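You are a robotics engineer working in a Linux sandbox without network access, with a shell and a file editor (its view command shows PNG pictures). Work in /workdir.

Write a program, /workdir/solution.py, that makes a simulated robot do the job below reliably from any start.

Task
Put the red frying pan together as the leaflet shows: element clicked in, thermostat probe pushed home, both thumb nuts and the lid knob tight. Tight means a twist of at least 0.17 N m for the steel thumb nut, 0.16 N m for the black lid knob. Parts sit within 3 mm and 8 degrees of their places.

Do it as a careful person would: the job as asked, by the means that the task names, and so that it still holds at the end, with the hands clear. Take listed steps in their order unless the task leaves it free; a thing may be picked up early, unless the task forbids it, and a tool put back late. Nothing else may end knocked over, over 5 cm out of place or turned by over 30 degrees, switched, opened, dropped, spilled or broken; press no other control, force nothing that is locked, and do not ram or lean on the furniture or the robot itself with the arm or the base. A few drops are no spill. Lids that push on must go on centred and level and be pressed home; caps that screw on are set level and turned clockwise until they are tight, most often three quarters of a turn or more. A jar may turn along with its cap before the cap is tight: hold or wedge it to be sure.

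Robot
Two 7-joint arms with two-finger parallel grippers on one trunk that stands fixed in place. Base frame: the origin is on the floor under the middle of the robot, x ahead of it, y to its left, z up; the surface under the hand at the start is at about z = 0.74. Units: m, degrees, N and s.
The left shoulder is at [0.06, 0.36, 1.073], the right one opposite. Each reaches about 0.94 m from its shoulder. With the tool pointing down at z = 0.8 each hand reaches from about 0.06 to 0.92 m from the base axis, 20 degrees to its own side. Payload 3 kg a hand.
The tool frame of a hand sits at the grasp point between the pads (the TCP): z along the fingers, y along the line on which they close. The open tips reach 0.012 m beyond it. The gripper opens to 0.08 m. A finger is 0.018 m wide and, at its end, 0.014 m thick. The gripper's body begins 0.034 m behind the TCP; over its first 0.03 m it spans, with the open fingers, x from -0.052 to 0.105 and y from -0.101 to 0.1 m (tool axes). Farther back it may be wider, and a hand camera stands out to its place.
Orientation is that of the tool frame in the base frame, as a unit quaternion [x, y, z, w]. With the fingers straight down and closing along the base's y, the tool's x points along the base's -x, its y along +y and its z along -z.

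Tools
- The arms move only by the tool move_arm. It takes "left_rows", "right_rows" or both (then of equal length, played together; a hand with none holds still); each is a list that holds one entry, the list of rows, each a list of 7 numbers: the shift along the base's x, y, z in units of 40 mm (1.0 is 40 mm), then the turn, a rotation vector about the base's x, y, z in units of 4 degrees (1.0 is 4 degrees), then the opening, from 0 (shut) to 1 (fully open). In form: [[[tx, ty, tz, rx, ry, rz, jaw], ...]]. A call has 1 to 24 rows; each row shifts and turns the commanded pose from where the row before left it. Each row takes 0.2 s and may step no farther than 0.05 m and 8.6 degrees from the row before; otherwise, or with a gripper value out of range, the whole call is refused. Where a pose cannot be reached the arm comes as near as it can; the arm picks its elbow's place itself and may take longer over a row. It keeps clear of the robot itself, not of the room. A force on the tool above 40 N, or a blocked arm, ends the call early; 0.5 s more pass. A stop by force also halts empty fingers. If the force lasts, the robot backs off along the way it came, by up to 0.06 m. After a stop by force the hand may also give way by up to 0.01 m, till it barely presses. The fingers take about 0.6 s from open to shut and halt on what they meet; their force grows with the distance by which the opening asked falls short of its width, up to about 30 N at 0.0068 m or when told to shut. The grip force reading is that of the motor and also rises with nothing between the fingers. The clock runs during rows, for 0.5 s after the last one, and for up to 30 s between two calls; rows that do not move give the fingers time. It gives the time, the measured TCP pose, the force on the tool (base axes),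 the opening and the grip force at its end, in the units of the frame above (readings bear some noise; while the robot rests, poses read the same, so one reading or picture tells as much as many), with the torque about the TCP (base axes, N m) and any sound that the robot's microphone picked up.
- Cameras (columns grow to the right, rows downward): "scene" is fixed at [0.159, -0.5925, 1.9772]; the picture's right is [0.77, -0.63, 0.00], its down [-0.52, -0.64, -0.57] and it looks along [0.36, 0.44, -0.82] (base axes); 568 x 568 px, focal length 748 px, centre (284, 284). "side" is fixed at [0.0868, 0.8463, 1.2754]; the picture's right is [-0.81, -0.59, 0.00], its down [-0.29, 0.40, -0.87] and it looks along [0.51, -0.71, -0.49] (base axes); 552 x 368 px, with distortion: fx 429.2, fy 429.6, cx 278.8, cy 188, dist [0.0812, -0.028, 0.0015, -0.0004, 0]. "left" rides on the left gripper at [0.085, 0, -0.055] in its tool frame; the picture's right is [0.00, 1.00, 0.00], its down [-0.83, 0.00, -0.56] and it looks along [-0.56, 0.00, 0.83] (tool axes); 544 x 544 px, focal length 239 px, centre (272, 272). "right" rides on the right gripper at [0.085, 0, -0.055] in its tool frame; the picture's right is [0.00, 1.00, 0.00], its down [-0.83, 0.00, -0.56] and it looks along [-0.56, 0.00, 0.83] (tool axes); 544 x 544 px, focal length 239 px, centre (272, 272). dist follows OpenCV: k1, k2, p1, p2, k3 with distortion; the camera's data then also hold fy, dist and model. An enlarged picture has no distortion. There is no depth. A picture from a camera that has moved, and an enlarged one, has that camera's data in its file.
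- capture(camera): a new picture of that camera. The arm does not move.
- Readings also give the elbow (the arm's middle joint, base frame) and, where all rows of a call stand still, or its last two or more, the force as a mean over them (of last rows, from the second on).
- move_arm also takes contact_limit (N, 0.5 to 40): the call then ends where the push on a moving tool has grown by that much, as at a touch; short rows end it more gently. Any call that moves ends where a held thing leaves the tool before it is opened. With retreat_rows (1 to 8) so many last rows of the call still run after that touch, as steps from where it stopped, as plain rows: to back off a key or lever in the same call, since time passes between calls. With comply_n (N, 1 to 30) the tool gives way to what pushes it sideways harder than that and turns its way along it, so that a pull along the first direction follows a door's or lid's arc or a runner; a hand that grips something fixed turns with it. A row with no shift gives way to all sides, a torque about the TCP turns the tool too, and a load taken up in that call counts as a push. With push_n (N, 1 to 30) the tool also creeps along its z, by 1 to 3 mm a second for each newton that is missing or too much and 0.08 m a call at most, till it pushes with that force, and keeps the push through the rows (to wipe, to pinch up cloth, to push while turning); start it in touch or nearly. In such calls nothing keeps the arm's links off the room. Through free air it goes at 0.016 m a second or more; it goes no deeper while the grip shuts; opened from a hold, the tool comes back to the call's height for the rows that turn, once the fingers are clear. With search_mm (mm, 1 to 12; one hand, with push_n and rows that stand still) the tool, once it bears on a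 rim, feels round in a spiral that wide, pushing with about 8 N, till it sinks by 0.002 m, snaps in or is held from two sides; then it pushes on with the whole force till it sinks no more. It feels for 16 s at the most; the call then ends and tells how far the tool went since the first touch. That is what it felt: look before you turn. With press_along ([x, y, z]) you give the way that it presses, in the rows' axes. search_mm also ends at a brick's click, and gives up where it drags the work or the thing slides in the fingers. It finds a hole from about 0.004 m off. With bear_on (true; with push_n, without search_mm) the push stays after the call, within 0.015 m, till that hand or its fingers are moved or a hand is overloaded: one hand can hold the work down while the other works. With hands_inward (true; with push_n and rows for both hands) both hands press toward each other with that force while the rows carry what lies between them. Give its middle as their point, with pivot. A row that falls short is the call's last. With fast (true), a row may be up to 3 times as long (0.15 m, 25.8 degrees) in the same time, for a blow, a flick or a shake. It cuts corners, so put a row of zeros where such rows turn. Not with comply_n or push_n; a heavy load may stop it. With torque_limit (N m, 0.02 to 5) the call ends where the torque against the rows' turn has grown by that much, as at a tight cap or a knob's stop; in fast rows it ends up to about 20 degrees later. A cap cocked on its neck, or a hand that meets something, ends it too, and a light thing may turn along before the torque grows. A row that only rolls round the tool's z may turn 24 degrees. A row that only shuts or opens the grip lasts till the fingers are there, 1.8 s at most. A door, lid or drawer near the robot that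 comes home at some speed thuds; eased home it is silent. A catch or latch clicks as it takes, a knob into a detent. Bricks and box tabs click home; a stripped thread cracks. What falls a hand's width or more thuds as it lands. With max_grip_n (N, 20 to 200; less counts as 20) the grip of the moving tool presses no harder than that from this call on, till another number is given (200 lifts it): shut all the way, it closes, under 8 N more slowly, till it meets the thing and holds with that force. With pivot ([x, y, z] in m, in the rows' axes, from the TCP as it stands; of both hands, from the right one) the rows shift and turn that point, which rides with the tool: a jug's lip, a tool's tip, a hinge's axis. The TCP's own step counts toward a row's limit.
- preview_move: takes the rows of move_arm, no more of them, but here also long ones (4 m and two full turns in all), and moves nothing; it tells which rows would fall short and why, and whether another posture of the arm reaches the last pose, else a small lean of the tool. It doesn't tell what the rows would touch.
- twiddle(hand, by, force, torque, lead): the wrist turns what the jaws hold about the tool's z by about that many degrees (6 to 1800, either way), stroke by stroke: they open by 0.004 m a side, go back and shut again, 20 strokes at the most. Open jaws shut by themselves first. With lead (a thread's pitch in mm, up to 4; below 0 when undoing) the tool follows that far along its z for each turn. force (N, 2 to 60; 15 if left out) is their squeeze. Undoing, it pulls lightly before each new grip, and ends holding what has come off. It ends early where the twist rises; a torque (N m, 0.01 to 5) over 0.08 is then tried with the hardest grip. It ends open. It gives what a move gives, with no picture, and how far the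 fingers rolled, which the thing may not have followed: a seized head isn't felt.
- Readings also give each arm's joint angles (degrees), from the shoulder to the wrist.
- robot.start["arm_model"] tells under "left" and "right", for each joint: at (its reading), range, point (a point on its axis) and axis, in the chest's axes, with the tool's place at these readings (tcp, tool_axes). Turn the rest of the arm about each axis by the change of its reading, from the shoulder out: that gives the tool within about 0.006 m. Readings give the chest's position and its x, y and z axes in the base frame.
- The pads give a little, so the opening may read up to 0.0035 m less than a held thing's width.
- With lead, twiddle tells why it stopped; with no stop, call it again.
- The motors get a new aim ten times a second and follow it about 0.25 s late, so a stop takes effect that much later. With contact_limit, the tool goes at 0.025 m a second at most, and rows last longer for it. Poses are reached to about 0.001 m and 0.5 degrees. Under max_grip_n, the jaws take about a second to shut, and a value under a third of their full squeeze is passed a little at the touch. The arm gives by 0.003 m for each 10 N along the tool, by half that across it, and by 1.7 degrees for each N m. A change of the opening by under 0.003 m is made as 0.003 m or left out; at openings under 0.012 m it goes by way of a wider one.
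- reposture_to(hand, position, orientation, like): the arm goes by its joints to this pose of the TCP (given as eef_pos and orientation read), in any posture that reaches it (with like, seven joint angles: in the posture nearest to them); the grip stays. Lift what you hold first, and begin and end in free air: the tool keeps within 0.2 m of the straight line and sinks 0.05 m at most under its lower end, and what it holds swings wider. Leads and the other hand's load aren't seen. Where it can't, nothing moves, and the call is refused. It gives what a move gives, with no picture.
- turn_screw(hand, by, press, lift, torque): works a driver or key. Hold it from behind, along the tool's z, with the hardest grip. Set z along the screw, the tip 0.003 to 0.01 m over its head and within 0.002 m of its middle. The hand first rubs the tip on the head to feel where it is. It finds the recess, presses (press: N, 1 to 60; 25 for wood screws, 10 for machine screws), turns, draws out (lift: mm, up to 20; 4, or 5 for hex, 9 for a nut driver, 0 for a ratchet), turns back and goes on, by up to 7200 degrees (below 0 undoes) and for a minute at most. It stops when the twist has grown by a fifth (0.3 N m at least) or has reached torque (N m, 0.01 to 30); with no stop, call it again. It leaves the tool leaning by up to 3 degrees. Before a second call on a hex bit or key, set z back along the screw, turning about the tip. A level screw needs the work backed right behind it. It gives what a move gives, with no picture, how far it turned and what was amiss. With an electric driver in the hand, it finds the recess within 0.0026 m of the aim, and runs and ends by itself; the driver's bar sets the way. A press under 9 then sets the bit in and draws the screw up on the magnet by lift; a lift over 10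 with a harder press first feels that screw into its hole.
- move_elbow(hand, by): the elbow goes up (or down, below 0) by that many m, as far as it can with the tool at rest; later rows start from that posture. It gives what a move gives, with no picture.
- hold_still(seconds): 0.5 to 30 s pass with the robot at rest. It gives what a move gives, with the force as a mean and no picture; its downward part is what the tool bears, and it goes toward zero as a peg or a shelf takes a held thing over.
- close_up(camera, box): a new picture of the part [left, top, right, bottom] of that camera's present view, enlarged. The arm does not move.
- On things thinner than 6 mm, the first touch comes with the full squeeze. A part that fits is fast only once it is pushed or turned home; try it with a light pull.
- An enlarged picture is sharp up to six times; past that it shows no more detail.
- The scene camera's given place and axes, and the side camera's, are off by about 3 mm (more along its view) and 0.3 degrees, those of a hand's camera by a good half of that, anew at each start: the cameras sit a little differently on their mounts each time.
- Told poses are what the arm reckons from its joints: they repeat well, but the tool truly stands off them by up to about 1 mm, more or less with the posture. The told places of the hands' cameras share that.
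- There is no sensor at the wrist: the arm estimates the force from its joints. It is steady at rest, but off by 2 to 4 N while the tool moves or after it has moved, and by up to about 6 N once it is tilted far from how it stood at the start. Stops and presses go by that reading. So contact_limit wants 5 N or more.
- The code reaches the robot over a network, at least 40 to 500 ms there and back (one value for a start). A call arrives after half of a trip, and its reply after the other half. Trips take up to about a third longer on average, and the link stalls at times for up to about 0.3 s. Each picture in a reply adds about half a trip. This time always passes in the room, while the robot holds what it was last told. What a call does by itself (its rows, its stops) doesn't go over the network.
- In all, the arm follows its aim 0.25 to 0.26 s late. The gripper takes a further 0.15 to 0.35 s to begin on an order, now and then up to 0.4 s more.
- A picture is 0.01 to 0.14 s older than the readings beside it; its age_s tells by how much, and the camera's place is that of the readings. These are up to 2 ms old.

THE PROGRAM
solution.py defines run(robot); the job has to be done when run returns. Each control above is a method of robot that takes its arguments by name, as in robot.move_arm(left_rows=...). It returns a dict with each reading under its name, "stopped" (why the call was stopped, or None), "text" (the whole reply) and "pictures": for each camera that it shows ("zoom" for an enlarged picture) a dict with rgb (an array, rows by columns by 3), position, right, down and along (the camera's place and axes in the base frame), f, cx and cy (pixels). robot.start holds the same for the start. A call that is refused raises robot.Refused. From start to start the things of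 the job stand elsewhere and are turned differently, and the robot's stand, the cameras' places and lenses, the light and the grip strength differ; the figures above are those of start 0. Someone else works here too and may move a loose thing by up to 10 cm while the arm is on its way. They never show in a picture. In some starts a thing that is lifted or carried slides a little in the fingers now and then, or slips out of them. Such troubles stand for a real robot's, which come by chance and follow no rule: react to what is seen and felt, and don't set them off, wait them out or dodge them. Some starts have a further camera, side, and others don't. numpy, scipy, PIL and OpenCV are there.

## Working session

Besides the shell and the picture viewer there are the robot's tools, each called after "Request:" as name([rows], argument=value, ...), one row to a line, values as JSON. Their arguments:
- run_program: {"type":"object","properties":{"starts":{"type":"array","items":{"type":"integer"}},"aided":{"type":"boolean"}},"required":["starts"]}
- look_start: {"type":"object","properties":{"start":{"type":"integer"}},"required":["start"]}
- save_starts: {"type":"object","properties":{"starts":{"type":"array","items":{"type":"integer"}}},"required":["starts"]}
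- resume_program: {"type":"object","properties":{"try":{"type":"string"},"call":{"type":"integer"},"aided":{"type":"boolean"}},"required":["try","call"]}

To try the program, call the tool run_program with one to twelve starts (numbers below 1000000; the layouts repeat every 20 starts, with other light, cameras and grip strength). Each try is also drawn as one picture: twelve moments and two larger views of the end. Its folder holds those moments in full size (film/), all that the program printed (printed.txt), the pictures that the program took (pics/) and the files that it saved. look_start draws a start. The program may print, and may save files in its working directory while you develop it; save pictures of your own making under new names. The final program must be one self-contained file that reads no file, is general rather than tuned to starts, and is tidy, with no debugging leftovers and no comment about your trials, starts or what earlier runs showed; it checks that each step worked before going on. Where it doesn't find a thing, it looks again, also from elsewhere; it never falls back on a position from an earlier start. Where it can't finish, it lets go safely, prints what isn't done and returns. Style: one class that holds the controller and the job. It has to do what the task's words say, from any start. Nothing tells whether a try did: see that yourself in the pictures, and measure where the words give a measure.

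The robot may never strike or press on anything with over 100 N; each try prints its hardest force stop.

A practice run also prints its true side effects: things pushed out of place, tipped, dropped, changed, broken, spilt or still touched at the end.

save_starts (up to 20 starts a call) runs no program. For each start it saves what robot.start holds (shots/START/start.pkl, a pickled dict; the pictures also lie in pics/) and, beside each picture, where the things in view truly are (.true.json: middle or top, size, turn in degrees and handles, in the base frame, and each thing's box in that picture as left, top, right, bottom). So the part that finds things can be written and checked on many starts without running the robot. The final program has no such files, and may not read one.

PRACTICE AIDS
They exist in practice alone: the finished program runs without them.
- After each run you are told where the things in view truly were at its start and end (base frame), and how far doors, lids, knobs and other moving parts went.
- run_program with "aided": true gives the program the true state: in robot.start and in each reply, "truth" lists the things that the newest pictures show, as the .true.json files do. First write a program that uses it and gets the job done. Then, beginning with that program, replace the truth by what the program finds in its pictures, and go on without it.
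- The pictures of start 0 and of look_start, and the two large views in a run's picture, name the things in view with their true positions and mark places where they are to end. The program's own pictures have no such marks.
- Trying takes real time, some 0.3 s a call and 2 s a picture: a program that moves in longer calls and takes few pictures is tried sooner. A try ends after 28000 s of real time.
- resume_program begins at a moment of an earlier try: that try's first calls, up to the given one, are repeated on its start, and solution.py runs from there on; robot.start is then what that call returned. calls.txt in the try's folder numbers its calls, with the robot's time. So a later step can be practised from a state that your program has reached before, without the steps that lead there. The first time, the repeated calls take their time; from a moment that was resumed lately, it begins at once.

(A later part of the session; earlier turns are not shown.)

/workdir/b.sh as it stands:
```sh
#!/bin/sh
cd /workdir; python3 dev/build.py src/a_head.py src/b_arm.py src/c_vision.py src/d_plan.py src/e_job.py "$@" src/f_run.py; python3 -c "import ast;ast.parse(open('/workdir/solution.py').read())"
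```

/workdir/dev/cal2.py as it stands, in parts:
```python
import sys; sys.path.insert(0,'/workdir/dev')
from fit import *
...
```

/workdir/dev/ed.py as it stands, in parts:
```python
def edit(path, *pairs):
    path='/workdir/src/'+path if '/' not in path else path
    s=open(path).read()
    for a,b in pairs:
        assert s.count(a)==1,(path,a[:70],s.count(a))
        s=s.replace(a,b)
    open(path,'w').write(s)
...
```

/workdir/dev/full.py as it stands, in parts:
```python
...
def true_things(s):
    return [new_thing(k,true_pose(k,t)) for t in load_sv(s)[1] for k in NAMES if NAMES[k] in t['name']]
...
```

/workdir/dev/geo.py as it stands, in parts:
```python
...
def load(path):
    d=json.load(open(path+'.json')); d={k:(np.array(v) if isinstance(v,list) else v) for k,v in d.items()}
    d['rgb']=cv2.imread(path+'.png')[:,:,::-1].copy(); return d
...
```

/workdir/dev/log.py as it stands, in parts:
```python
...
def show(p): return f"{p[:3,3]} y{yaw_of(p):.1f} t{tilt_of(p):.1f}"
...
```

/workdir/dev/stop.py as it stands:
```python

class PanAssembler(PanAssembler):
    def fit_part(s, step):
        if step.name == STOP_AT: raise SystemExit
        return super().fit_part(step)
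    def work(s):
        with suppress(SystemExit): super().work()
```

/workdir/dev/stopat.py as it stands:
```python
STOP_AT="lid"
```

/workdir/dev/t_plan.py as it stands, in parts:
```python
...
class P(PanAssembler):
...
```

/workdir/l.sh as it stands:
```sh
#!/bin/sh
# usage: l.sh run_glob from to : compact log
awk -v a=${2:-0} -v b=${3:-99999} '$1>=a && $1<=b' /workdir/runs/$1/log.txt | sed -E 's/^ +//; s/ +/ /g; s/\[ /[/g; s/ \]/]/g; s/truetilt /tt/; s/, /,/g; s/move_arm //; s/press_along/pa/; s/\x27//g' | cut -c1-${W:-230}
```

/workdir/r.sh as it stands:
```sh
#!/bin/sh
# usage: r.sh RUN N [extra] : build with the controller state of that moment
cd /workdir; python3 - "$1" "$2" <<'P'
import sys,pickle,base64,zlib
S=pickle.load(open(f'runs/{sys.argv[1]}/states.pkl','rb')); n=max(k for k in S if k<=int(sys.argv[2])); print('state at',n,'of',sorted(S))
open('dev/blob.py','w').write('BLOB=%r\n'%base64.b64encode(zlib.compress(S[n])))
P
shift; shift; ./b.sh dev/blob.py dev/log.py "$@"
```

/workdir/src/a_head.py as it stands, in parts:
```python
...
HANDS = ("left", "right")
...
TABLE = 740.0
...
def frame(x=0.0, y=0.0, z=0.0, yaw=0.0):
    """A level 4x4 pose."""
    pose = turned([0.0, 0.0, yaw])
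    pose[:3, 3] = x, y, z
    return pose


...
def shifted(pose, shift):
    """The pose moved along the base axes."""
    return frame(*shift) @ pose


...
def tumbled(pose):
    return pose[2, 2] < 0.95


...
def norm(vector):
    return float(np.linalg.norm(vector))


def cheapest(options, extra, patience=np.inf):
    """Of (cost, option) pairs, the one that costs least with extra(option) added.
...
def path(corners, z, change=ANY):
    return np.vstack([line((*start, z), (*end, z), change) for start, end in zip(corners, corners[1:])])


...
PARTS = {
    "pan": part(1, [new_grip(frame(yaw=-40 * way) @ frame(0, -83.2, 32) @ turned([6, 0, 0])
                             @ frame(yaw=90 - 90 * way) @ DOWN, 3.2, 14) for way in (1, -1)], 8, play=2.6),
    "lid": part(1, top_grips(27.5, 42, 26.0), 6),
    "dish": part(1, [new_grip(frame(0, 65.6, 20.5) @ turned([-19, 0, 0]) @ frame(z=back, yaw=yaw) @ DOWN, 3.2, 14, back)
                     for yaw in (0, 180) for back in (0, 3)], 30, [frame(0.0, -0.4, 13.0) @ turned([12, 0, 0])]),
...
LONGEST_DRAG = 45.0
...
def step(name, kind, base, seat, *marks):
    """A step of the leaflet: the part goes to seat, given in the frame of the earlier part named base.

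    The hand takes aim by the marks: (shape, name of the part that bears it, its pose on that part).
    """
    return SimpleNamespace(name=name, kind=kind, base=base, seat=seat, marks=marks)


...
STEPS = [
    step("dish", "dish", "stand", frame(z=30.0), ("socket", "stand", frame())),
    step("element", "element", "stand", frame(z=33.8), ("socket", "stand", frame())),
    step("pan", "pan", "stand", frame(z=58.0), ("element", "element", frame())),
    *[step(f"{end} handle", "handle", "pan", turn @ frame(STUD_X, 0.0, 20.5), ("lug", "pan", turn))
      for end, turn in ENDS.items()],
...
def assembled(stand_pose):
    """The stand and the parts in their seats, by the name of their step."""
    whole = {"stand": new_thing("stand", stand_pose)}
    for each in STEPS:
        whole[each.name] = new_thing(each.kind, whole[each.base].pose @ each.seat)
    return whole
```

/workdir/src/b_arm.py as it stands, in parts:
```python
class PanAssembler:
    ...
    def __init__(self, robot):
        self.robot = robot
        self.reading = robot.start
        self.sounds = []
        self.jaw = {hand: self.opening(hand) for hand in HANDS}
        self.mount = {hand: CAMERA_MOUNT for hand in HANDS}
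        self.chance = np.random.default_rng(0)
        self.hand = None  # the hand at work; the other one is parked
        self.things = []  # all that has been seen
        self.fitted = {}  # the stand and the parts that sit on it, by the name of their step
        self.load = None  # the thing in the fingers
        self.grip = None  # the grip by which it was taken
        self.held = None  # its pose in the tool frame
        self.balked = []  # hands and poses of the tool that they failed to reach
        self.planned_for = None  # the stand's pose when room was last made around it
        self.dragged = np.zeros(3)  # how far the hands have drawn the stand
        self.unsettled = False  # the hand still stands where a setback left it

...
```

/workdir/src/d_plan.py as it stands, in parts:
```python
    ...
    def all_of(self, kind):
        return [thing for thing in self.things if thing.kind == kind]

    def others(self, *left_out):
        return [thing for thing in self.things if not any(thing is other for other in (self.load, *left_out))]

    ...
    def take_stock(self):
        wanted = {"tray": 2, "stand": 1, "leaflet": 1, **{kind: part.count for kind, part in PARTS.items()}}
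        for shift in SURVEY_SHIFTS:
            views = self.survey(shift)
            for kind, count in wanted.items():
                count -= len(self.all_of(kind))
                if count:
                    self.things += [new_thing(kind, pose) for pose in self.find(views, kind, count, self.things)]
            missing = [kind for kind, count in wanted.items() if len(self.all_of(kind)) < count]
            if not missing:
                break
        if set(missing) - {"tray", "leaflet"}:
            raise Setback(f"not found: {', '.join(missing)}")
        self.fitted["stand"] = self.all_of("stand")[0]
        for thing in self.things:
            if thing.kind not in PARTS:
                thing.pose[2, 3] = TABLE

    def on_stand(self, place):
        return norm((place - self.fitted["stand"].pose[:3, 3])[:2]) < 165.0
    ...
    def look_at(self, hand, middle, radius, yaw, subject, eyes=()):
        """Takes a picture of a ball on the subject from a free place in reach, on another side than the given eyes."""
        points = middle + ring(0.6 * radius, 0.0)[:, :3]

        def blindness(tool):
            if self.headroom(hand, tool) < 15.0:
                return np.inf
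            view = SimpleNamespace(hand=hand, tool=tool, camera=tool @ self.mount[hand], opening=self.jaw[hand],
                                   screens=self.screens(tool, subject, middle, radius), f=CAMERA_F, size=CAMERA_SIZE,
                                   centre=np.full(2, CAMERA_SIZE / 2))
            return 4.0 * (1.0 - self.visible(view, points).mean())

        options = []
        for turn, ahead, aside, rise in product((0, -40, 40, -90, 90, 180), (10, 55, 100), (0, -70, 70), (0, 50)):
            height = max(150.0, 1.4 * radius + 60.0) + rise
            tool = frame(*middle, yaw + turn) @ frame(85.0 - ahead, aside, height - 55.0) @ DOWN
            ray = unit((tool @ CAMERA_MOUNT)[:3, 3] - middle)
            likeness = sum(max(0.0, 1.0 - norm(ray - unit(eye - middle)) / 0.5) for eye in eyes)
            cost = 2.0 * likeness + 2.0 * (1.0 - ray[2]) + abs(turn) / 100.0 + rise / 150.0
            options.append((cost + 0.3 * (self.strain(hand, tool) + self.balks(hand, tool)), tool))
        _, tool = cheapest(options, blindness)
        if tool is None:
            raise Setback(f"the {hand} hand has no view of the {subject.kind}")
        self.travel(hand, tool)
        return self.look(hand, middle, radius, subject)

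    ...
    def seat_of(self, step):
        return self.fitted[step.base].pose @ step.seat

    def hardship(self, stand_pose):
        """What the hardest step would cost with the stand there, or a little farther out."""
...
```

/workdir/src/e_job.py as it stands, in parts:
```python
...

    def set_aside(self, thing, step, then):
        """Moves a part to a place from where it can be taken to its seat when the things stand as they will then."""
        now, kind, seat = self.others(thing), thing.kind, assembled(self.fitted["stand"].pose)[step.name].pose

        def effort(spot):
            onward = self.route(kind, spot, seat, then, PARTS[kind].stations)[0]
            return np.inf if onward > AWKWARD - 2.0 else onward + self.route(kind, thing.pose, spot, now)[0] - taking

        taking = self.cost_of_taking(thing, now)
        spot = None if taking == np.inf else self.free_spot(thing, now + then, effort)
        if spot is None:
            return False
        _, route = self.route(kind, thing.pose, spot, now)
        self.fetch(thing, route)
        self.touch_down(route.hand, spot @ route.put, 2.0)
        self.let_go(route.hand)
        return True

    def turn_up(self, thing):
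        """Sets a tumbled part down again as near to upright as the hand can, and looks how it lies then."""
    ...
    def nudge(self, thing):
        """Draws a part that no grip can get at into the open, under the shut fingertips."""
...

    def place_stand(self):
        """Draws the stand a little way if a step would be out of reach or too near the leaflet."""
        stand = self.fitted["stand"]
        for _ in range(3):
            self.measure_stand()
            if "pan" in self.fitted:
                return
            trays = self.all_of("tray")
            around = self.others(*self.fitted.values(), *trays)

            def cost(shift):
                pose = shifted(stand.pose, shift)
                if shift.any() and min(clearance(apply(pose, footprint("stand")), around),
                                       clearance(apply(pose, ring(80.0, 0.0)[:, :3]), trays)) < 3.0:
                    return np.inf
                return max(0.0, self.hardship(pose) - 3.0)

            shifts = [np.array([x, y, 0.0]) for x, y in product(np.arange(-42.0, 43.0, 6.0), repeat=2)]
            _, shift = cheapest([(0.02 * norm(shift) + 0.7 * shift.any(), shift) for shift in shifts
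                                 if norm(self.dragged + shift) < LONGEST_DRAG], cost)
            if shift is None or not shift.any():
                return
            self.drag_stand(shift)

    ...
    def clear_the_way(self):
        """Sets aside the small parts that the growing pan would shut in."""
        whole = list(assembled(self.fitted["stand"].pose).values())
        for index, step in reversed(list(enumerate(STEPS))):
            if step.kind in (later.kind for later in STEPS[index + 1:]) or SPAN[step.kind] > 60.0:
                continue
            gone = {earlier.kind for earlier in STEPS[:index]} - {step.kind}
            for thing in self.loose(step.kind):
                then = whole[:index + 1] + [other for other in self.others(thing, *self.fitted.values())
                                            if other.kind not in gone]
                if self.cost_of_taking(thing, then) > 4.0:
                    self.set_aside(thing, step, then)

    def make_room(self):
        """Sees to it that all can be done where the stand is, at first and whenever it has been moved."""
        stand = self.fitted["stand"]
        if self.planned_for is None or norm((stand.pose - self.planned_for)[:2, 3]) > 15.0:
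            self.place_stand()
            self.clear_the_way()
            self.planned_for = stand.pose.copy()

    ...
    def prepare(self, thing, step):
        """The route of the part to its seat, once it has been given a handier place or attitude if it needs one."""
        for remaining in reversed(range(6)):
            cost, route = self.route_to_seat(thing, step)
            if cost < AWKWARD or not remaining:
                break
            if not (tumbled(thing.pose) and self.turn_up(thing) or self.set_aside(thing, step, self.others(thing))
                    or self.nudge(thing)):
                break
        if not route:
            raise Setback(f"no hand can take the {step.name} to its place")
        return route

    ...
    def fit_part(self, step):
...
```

```bash
cd /workdir; W=190 ./l.sh 063_start220 0 110 | grep -v "find " | head -60; echo ------; grep -n "SETBACK\|GO FAILED\|STOP:\|drag\|twisted\|LOCATE" runs/063_start215/log.txt | grep -v "twiddle\|contact_limit\|torque" | cut -c1-330 | head -30
```

```text
0 0 == calibrate_hands real 0
2 0 calibrate right True [-1.3 1.1 1.4] [0. 1.1 2.5]
5 5 calibrate left True [0.5 0.2 -0.] [0. -0.6 -1.4]
5 5 == take_stock real 5
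18 31 == fit_part dish real 85
22 66 M stand [20,22] sup 0.74 [694.9 76.4 742.] y161.9 t0.0 d[0.8 -1. 2.] err [0.4 -1. 2.] y-0.1 tt0
22 66 drag [-12. 12. 0.]
30 98 close_on 18.0 got 0.0 None [644.4 142.6 800.6] y-142.6 t179.8
36 110 M stand [34,36] sup 0.07 [695.5 77.7 740.] y158.3 t0.0 d[0.7 1.4 -0.] err [-61.4 31.1 -0.] y-7.7 tt0
36 110 SETBACK the pictures dont show the stand where it was expected
36 110 BACK_OFF
38 119 LOCATE stand [694.9 76.4 740.] y161.9 t0.0
40 123 == fit_part dish real 159
44 130 M stand [42,44] sup 0.74 [756.2 45.5 741.1] y166.2 t0.0 d[0.1 -0.2 1.1] err [-0.7 -1.1 1.1] y0.2 tt0
48 165 M socket [46,48] sup 1.00 [756.5 45.5 740.5] y166.3 t0.0 d[0.3 -0. 0.5] 
48 165 fetch dish left grip [0. 65.6 20.5] y-0.0 t161.0 w 3.2
50 170 M dish [50] sup 0.96 [574.6 508.9 744.3] y-45.0 t0.0 d[0. 0.4 0.3] err [-0.4 0.9 0.3] y0.0 tt0
52 172 M dish [50,52] sup 0.96 [574.8 509. 744.1] y-45.0 t0.0 d[0.2 0.1 -0.2] err [-0.2 1. 0.1] y0.0 tt0
57 179 M dish [57] sup 0.90 [576.4 509.7 774.7] y-44.9 t3.4 d[2. 0.8 -2.9] err [-0.6 0.7 5.7] y0.0 tt4
57 179 held off [1.1 1.2 -4.2] [3.4 0.2 0.2] w 2.2
59 185 M dish [59] sup 0.84 [755.2 45.5 837.] y-14.1 t12.3 d[0. 0.1 -0.3] err [0.2 2.5 20.] y-0.0 tt12
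59 185 held off [1. 1.3 -4.5] [3.7 0.1 0.2] w 2.2
63 195 touch_down -3.3 xy [-0.6 0.1]
64 197 let_go [756.3 47.6 779.8] y-14.2 t11.8
70 204 M dish [68,70] sup 0.89 [755.1 46.3 770.5] y-14.2 t0.2 d[-1.3 -1.3 0.5] err [0.1 0.3 0.5] y-0.0 tt0
70 204 inspect dish True [1.5 -0.4 0.5] tilt 0.2
70 204 == fit_part element real 260
74 210 M socket [72,74] sup 0.95 [756.3 45.3 740.7] y166.3 t0.0 d[-0.2 -0.2 0.7] 
74 210 fetch element left grip [0. 0. 23.5] y-0.0 t180.0 w 19.5
76 214 M element [76] sup 0.99 [580. 375.4 743.9] y-91.1 t0.0 d[-0.5 -0.3 -0.1] err [-0. 0.4 -0.1] y-0.1 tt0
78 216 M element [76,78] sup 0.98 [580.1 375.3 744.4] y-91.1 t0.0 d[0.1 -0.1 0.5] err [0.1 0.3 0.4] y-0.1 tt0
83 225 M element [83] sup 0.97 [578.9 375.4 778.9] y-91.2 t0.1 d[-0.6 -0.3 0.6] err [-0.1 0.4 0.9] y-0.2 tt0
83 225 held off [0.2 -0. -0.1] [-0.3 0.1 -0.1] w 19.5
85 230 M element [85] sup 0.75 [756.3 45.3 807.2] y-14.3 t0.8 d[0.2 -0.4 0.1] err [0.3 0.3 0.2] y-0.3 tt0
85 230 held off [0.5 -0.4 -0.] [-1. -0.4 -0.5] w 19.5
88 238 > l {contact_limit: 6.0} [756.9 45. 799.5] y-13.6 t179.2 F [0.8,-0.1,-0.9] T [0.02,0.22,-0.21] w 19.5 STOP:w 11 (left hand): the force on the tool changed by as much as was asked; the
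88 238 touch_down 2.2 xy [1. -0.4]
89 241 > l {push_n: 15.0,pa: [0.0,0.0,-1.0]} [757.2 44.7 798.5] y-13.7 t179.4 F [-5.0,2.2,13.5] T [-0.05,0.29,-0.23] w 19.5 
90 243 > l {push_n: 22.0,pa: [0.0,0.0,-1.0]} [756.7 45.2 797.7] y-13.7 t179.4 F [-8.4,5.0,21.4] T [0.03,0.31,-0.22] w 19.5 {heard: snap}
90 243 let_go [757.2 44.9 774.2] y-14.2 t0.7
97 253 M element [95,97] sup 0.98 [756.8 45.4 773.6] y-13.7 t0.2 d[-0.5 0.5 -0.2] err [-0.2 0.4 0.6] y0.3 tt0
97 253 inspect element True [-0.4 -0.2 -0.2] tilt 0.2
97 253 == fit_part pan real 311
101 258 M element [99,101] sup 0.97 [756.7 45.3 773.8] y-13.7 t0.0 d[-0.1 -0.1 0.] err [-0.3 0.3 0.8] y0.3 tt0
101 258 fetch pan left grip [-53.5 -63.7 32.] y-40.0 t174.0 w 3.2
103 263 M pan [103] sup 0.97 [747.1 449.4 743.5] y-91.1 t0.0 d[-0.3 0.1 -0.5] err [-0.9 0.4 -0.5] y-0.1 tt0
105 266 M pan [103,105] sup 0.84 [747.4 449.2 743.8] y-91.1 t0.0 d[0.2 -0.2 0.3] err [-0.6 0.2 -0.2] y-0.1 tt0
110 275 M pan [110] sup 0.58 [744.8 447.9 778.2] y-92.7 t0.4 d[-1.3 -1.2 -0.5] err [-0.2 -0.1 1.2] y0.3 tt0
110 275 held off [1.8 -1.9 -0.2] [-0.3 0.4 -1.8] w 3.1
------
18:  24    80 drag [ 12. -12.   0.]
20:  42   143 drag [6. 0. 0.]
41: 101   277    > move_arm l {} [469.  226.1 877.9] y-121.3 t179.7 F [-1.0, 0.8, -0.2] T [0.15, 0.05, -0.01] w 0.0 STOP:w 14 (left hand): the held thing left the tool; the commanded pose is now the 
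42: 101   277   GO FAILED [479.8 201.6 830.8] y-124.4 t179.8 at [469.  226.1 877.9] y-121.3 t179.7 [-29.1, 2.2, 46.7, 150.8, -3.0, 27.6, -101.1] []
43: 101   277 SETBACK the left hand was stopped on its way
45: 103   281 LOCATE element [469.1 225.8 740. ] y-121.0 t0.0
49: 108   295   twisted left [404.4 383.9 852.4] y-0.3 t179.7 [-59.  -9.  61. 165.  24.  21. -21.] [ -4.  -5.   0. 166.   0.  19.  -4.]
54: 116   368   twisted left [526.8 329.8 884.4] y-0.2 t180.0 [-58.  12.  60. 143. -19.  32.  17.] [  4.   6.   0. 144.   0.  31.   3.]
63: 126   475   twisted left [363.1 212.3 902. ] y-116.2 t179.7 [-94.  40. 109. 163. -56.  47. -52.] [ 26. -17.   0. 167.   0.  30. -90.]
66: 128   481   twisted left [ 362.2  212.5 1039.3] y-116.2 t179.7 [-100.   56.  131.  155.  -41.   73.  -56.] [ 26. -37.   0. 158.   0.  58. -90.]
102: 199   632    > move_arm l {} [342.2  -4.5 802.6] y-89.8 t179.7 F [-0.1, 0.0, -0.9] T [0.17, 0.1, -0.16] w 26.2 STOP:w 5 (left hand): the held thing left the tool; the commanded pose is now the  
103: 199   632   GO FAILED [342.7  -4.9 803.1] y-89.8 t179.9 at [342.2  -4.5 802.6] y-89.8 t179.7 [25.3, 19.8, 23.1, 143.2, -22.5, 20.1, -21.3] []
104: 199   632 SETBACK the left hand was stopped on its way
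106: 201   636 LOCATE handle [342.2  -5.  744. ] y-89.9 t0.0
121: 229   696    > move_arm l {'push_n': 8.0, 'press_along': [0.0, 0.0, -1.0], 'search_mm': 4.0} [540.9 294.8 842.8] y55.3 t165.7 F [0.5, -1.5, 0.7] T [0.4, 0.42, 0.12] w 39.7 STOP:w 8 (left hand): it sank and bears again, or is held from two sides; the comm {'the left tool went since the first touch': [-0.0001, 0.0014, -0.0298
```

```bash
cd /workdir; cp /tmp/solution_final_a.py solution.py; W=150 ./l.sh 063_start220 115 260 | grep -v "find \| M \|held off" | head -30; grep -c . runs/063_start220/log.txt; grep -c "NUDGE" runs/063_start220/log.txt; grep -c "set_aside" runs/063_start220/log.txt; grep "== fit_part" runs/063_start220/log.txt | cut -c1-60 | tail -14; python3 -c "
import pickle; print(sorted(pickle.load(open('runs/063_start220/states.pkl','rb'))))"; sed -n 1,30p dev/full.py
```

```text
115 289 > l {contact_limit: 6.0} [689. -4. 829.7] y-51.6 t173.2 F [2.1,-0.1,-2.3] T [-0.26,0.33,0.06] w 3.1 STOP:w 10 (left hand): the force on the to
115 289 touch_down 0.5 xy [-0.3 0.2]
115 289 let_go [755.9 45.4 798.5] y-13.5 t0.2
121 298 inspect pan True [1.2 0.6 -0.3] tilt 0.4
121 298 == fit_part first handle real 362
121 298 set_aside handle [620.7 -104. 744.] y-89.7 t0.0
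121 298 fetch handle left grip [0. 0. 23.] y-0.0 t180.0 w 39.7
136 324 > l {contact_limit: 6.0} [624.3 -111. 766.7] y-91.1 t179.0 F [-0.6,1.5,0.1] T [-0.09,-0.1,-0.03] w 39.7 STOP:w 8 (left hand): the force on the
136 324 touch_down -0.9 xy [0.2 0.2]
136 324 let_go [624.5 -113.4 743.1] y-89.7 t0.2
138 328 aside True [624.5 -113.4 743.1] y-89.7 t0.2
138 328 set_aside handle [624.5 -113.4 743.1] y-89.7 t0.2
138 328 fetch handle left grip [0. 0. 23.] y-0.0 t180.0 w 39.7
153 350 > l {contact_limit: 6.0} [623.8 -111.6 766.7] y-91.3 t179.7 F [0.9,2.1,0.5] T [-0.21,0.19,-0.06] w 39.7 STOP:w 7 (left hand): the force on the
153 350 touch_down -0.8 xy [-0.3 0.1]
153 350 let_go [623.9 -113.5 743.2] y-89.8 t0.1
155 353 aside True [623.9 -113.5 743.2] y-89.8 t0.1
155 353 set_aside handle [623.9 -113.5 743.2] y-89.8 t0.1
155 353 fetch handle left grip [0. 0. 23.] y-0.0 t180.0 w 39.7
168 373 > l {contact_limit: 6.0} [625. -110. 766.5] y-91.9 t179.8 F [-0.8,-0.7,0.8] T [0.04,-0.05,-0.04] w 39.7 STOP:w 7 (left hand): the force on the
168 373 touch_down -1.5 xy [0.6 0.3]
168 373 let_go [624.9 -113.3 742.5] y-90.2 t0.2
170 376 aside True [624.9 -113.3 742.5] y-90.2 t0.2
170 376 set_aside handle [624.9 -113.3 742.5] y-90.2 t0.2
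170 376 fetch handle left grip [0. 0. 23.] y-0.0 t180.0 w 39.7
185 399 > l {contact_limit: 6.0} [624. -112.6 766.7] y-91.5 t179.7 F [0.8,0.4,0.4] T [0.04,0.07,0.09] w 39.7 STOP:w 8 (left hand): the force on the to
185 399 touch_down -0.8 xy [-0.2 -0.3]
185 399 let_go [624.1 -114. 743.2] y-90.3 t0.1
187 402 aside True [624.1 -114. 743.2] y-90.3 t0.1
187 402 set_aside handle [624.1 -114. 743.2] y-90.3 t0.1
807
0
60
  70   204 == fit_part element real 260
  97   253 == fit_part pan real 311
 121   298 == fit_part first handle real 362
 209   436 == fit_part first handle real 530
 299   572 == fit_part first handle real 682
 393   714 == fit_part first handle real 841
 479   845 == fit_part first handle real 988
 568   981 == fit_part first handle real 1141
 656  1116 == fit_part first handle real 1299
 742  1247 == fit_part first handle real 1450
 830  1382 == fit_part first handle real 1604
 920  1518 == fit_part first handle real 1760
1010  1654 == fit_part first handle real 1905
1101  1792 == fit_part first handle real 2060
[0, 5, 18, 40, 70, 97, 121, 209, 299, 393, 479, 568, 656, 742, 830, 920, 1010, 1101]
import sys,pickle,time,glob,json,numpy as np,cv2
exec(compile(''.join(open('/workdir/src/'+p).read() for p in('a_head.py','b_arm.py','c_vision.py','d_plan.py','e_job.py')),'src','exec'))
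np.set_printoptions(precision=1,suppress=True,linewidth=170)
NAMES={'stand':'stand','dish':'reflector','element':'element','pan':'red pan','handle':'handle','nut':'nut','lid':'glass','knob':'knob','probe':'probe','tray':'tray','leaflet':'leaflet'}
OFF={'stand':(0,37.5),'handle':(-19,0),'probe':(0,-11.5),'leaflet':(0,-96.5)}
def true_pose(kind,t):
    z=t['foot_top_z'][0]*1000+(2 if kind=='handle' else 0)
    return frame(t['centre'][0]*1000,t['centre'][1]*1000,z,t['yaw'])@frame(*OFF.get(kind,(0,0)))
def load_sv(s): return pickle.load(open(glob.glob(f'/workdir/runs/00[78]_start{s}/sv.pkl')[0],'rb'))
def show(p): return f"{p[:3,3]} yaw {yaw_of(p):.1f} tilt {tilt_of(p):.1f}"
def blank():
    r=SimpleNamespace(start={f'{h}_grip_width':.08 for h in HANDS}); return PanAssembler(r)
def true_things(s):
    return [new_thing(k,true_pose(k,t)) for t in load_sv(s)[1] for k in NAMES if NAMES[k] in t['name']]
def grid(ims,cols,out):
    ims=list(ims)
    while len(ims)%cols: ims.append(ims[0]*0)
    cv2.imwrite(out,np.vstack([np.hstack(ims[i:i+cols]) for i in range(0,len(ims),cols)]))
def load_pic(path):
    d=json.load(open(path+'.json')); d['rgb']=cv2.imread(path+'.png')[:,:,::-1].copy(); return d
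def draw(v,view,form,pose,k=1.0,gain=0.7):
    im=cv2.resize((255*(view.rgb[:,:,::-1]/255)**gain).astype(np.uint8),None,fx=k,fy=k,interpolation=cv2.INTER_CUBIC)
    e,_=v.edges_in_view(view,form,pose)
    if len(e):
        n,w,s,px=v.match_edges(view,e,0.6)
        for (u,x),ww,ss in zip((v.project(view,e[:,:3])+0.5)*k-0.5,w,s):
            cv2.circle(im,(int(u*8),int(x*8)),8,(0,255,0) if abs(ww)<max(.8*px,.4) and ss>.45 else (0,0,255),-1,cv2.LINE_AA,3)
    return im
def records(run): return pickle.load(open(glob.glob(f'/workdir/runs/{run}')[0]+'/records.pkl','rb'))
@lru_cache(None)
```

```bash
cd /workdir; cat > /tmp/e1.py <<'EOF'
import sys; sys.path.insert(0,'/workdir/dev')
from ed import edit
edit('b_arm.py',
("""        self.dragged = np.zeros(3)  # how far the hands have drawn the stand
""","""        self.home = None  # where the stand was first seen
        self.dragged = np.zeros(3)  # how far the hands have drawn it
"""))
edit('d_plan.py',
("""            if thing.kind not in PARTS:
                thing.pose[2, 3] = TABLE
""","""            if thing.kind not in PARTS:
                thing.pose[2, 3] = TABLE
        self.home = self.fitted["stand"].pose[:3, 3].copy()
"""),
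("""        for turn, ahead, aside, rise in product((0, -40, 40, -90, 90, 180), (10, 55, 100), (0, -70, 70), (0, 50)):
""","""        for turn, ahead, aside, rise in product((0, -40, 40, -90, 90, 180), (10, 55, 100, 170), (0, -70, 70), (0, 50)):
"""),
("""            cost = 2.0 * likeness + 2.0 * (1.0 - ray[2]) + abs(turn) / 100.0 + rise / 150.0
""","""            cost = 2.0 * likeness + 2.0 * (1.0 - ray[2]) + abs(turn) / 100.0 + rise / 150.0 + 9.0 * (ahead > 100)
"""))
edit('e_job.py',
('''    def set_aside(self, thing, step, then):
        """Moves a part to a place from where it can be taken to its seat when the things stand as they will then."""
        now, kind, seat = self.others(thing), thing.kind, assembled(self.fitted["stand"].pose)[step.name].pose
''','''    def set_aside(self, thing, seat, then):
        """Moves a part to a place from where it can be taken to its seat when the things stand as they will then."""
        now, kind = self.others(thing), thing.kind
'''),
("""                    self.set_aside(thing, step, then)
""","""                    self.set_aside(thing, whole[index + 1].pose, then)
"""),
("""            if not (tumbled(thing.pose) and self.turn_up(thing) or self.set_aside(thing, step, self.others(thing))
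                    or self.nudge(thing)):
""","""            if not (tumbled(thing.pose) and self.turn_up(thing)
                    or self.set_aside(thing, self.seat_of(step), self.others(thing)) or self.nudge(thing)):
"""),
('''    def place_stand(self):
        """Draws the stand a little way if a step would be out of reach or too near the leaflet."""
''','''    def stand_shifts(self):
        """The ways in which the stand may be drawn, with their costs.

        It stays near where it was found or, if someone has moved it, it goes back to near where it first stood.
        """
        astray = (self.fitted["stand"].pose[:3, 3] - self.home) * (1.0, 1.0, 0.0)
        for x, y in product(np.arange(-150.0, 151.0, 6.0), repeat=2):
            shift = np.array([x, y, 0.0])
            near = norm(self.dragged + shift) < LONGEST_DRAG
            if near or norm(astray + shift) < LONGEST_DRAG:
                yield 0.02 * norm(shift) + shift.any() * (0.7 if near else 3.0), shift

    def place_stand(self):
        """Draws the stand a little way if a step would be out of reach or too near the leaflet."""
'''),
("""            shifts = [np.array([x, y, 0.0]) for x, y in product(np.arange(-42.0, 43.0, 6.0), repeat=2)]
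            _, shift = cheapest([(0.02 * norm(shift) + 0.7 * shift.any(), shift) for shift in shifts
                                 if norm(self.dragged + shift) < LONGEST_DRAG], cost)
""","""            _, shift = cheapest(self.stand_shifts(), cost)
"""))
EOF
python3 /tmp/e1.py && sed -i 's/s.fitted\[.stand.\]=s.all_of(.stand.)\[0\]$/&; s.home=s.fitted["stand"].pose[:3,3].copy()/' dev/t_plan.py && cat > dev/t_moved.py <<'EOF'
import sys
src=open('/workdir/dev/t_plan.py').read().split('for n in eval')[0]
exec(src)
for n,dx,dy,dt in eval(sys.argv[1]):
    s=P(SimpleNamespace(start={f'{h}_grip_width':.08 for h in HANDS})); s.things=true_things(20+n); st=s.fitted['stand']=s.all_of('stand')[0]; s.home=st.pose[:3,3].copy()
    st.pose=shifted(st.pose,(dx,dy,0))@frame(yaw=dt)
    print('L',n,dx,dy,show(st.pose)); t0=time.time()
    try:
        s.make_room(); print('  hard',round(s.hardship(s.fitted['stand'].pose),1),round(time.time()-t0),end=' ')
        for st in STEPS: s.fit_part(st)
    except Setback as e: print('FAIL',e)
    print(round(time.time()-t0),flush=True)
EOF
cd dev; (timeout 280 python3 t_moved.py "[(0,61,-31,4),(0,90,20,-5),(18,80,0,0)]" > /tmp/m1.txt 2>&1 &) ; timeout 280 python3 t_moved.py "[(2,95,0,0),(19,90,30,5),(3,95,0,0)]" > /tmp/m2.txt 2>&1; sleep 5; cut -c1-260 /tmp/m1.txt /tmp/m2.txt
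```

```text
L 0 61 -31 [755.4  46.3 740. ] yaw 166.0 tilt 0.0
  DRAG [-72.  42.   0.]
  hard 2.7 49 dish:l c1.3 | element:l lean180 c0.3 | pan:l c0.0 | handle:r lean180 c0.0 | handle:l lean180 c0.8 | nut:r lean180 high c0.0 | turn r | nut:r lean154 c1.4 | turn l | lid:r lean180 c0.0 | knob:r lean180 c0.3 | turn r | probe:l lean180 c0.0 | 50
L 0 90 20 [784.4  97.3 740. ] yaw 157.0 tilt 0.0
  DRAG [-90.  24.   0.]
  hard 2.7 34 dish:l c1.3 | element:l lean180 c0.3 | pan:l c0.0 | handle:r lean180 c0.0 | handle:l lean180 c0.8 | nut:r lean180 high c0.0 | turn r | nut:r lean154 c1.2 | turn l | lid:r lean166 c0.0 | knob:r lean166 c0.3 | turn l | probe:l lean180 c0.0 | 35
L 18 80 0 [863.5  79.7 740. ] yaw -89.0 tilt 0.0
  DRAG [-78. -18.   0.]
nut:r lean166 high c1.5 ASIDE[673.8 -44.6] |   hard 2.7 16 dish:l c1.3 | element:l lean180 c0.3 | pan:l c0.0 | handle:r lean180 c0.0 | handle:l lean180 c0.8 | nut:r lean180 c1.2 | turn r | nut:l lean180 c1.2 | turn l | lid:r lean166 c0.0 | knob:r lean166 c0.2 
L 2 95 0 [670.5 100.4 740. ] yaw 77.0 tilt 0.0
  DRAG [-90.   0.   0.]
  hard 2.5 72 dish:l c1.3 | element:l lean180 c0.3 | pan:l c0.0 | handle:l lean180 c0.0 | handle:l lean180 c0.8 | nut:l lean180 high c0.3 | turn l | nut:r lean180 high c1.8 | turn r | lid:r lean180 c0.0 | knob:r lean180 c0.0 | turn r | probe:l lean180 c0.0 | 7
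L 19 90 30 [685.7  19.5 740. ] yaw -152.0 tilt 0.0
  DRAG [-60.   0.   0.]
  hard 1.9 31 dish:l c1.3 | element:r lean180 c0.3 | pan:l c0.0 | handle:l lean180 c0.0 | handle:l lean180 c0.8 | nut:r lean180 c1.2 | turn r | nut:r lean166 high c0.3 | turn l | lid:r lean180 c0.0 | knob:r lean180 c1.1 | turn r | probe:l lean166 c0.0 | 34
L 3 95 0 [725.   62.1 740. ] yaw -99.0 tilt 0.0
  DRAG [-54.   0.   0.]
nut:r lean166 high c0.0 ASIDE[ 616.  -184.7] |   hard 1.7 19 dish:l c1.3 | element:l lean180 c0.3 | pan:l c0.0 | handle:l lean180 c0.0 | handle:l lean180 c0.8 | nut:r lean180 high c0.0 | turn r | nut:r lean166 high c0.0 | turn l | lid:r lean180 c0.0 | knob:r l
```

```bash
cd /workdir; cat > dev/home.py <<'EOF'

class PanAssembler(PanAssembler):
    def restore(s, blob):
        super().restore(blob); s.home = np.array([694.9, 76.4, 740.0])
EOF
echo 'STOP_AT="element"' > dev/stopat.py; ./r.sh 063_start220 40 dev/home.py dev/stopat.py dev/stop.py
```

```text
state at 40 of [0, 5, 18, 40, 70, 97, 121, 209, 299, 393, 479, 568, 656, 742, 830, 920, 1010, 1101]
```

Request:
resume_program(try="063_start220", call=40, aided=true)

```text
start 220: the program ran to its end; ended at 239 s after 44 calls; force stops 0; side effects: none; picture: runs/064_start220/film.png
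truly, at the start (base frame, m): frying pan stand middle [0.706, 0.113, 0.783], turned 162.0 degrees; reflector dish middle [0.575, 0.508, 0.752], turned -91.0 degrees; red pan middle [0.748, 0.449, 0.772], turned -91.0 degrees; side handle middle [0.621, -0.124, 0.755], turned -90.0 degrees; side handle middle [0.543, -0.124, 0.755], turned -90.0 degrees; round glass lid middle [0.74, -0.248, 0.77], turned -90.0 degrees; grey thermostat probe middle [0.566, -0.219, 0.761], turned 32.0 degrees; heating element middle [0.58, 0.375, 0.755], turned -91.0 degrees; steel thumb nut middle [0.785, -0.112, 0.751], turned -90.0 degrees; steel thumb nut middle [0.705, -0.112, 0.751], turned -90.0 degrees; black lid knob middle [0.521, -0.357, 0.755], turned -134.0 degrees; cream enamel tray middle [0.665, -0.21, 0.746], turned -90.0 degrees; white enamel tray middle [0.672, 0.45, 0.746], turned -91.0 degrees
truly, at the end (base frame, m): frying pan stand middle [0.693, 0.116, 0.783], turned 166.0 degrees; reflector dish middle [0.683, 0.078, 0.778], turned -104.0 degrees; red pan middle [0.748, 0.449, 0.772], turned -91.0 degrees; side handle middle [0.621, -0.124, 0.755], turned -90.0 degrees; side handle middle [0.543, -0.124, 0.755], turned -90.0 degrees; round glass lid middle [0.74, -0.248, 0.77], turned -90.0 degrees; grey thermostat probe middle [0.566, -0.219, 0.761], turned 32.0 degrees; heating element middle [0.58, 0.375, 0.755], turned -91.0 degrees; steel thumb nut middle [0.785, -0.112, 0.751], turned -90.0 degrees; steel thumb nut middle [0.705, -0.112, 0.751], turned -90.0 degrees; black lid knob middle [0.521, -0.357, 0.755], turned -134.0 degrees; frying pan leaflet middle [0.983, 0.189, 0.873], turned -91.0 degrees; cream enamel tray middle [0.665, -0.21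, 0.746], turned -90.0 degrees; white enamel tray middle [0.672, 0.45, 0.746], turned -91.0 degrees
```

```bash
cd /workdir; ./b.sh; awk 'length>120{print FNR": "length}' solution.py; wc -l solution.py; grep -c "BLOB\|pickle\|STOP_AT" solution.py; md5sum solution.py; cp solution.py /tmp/solution_final_b.py; cp -r src /tmp/src_final_b
```

```text
2059 solution.py
0
cbb750456dd6d4752a2bc6d377114fab  solution.py
```

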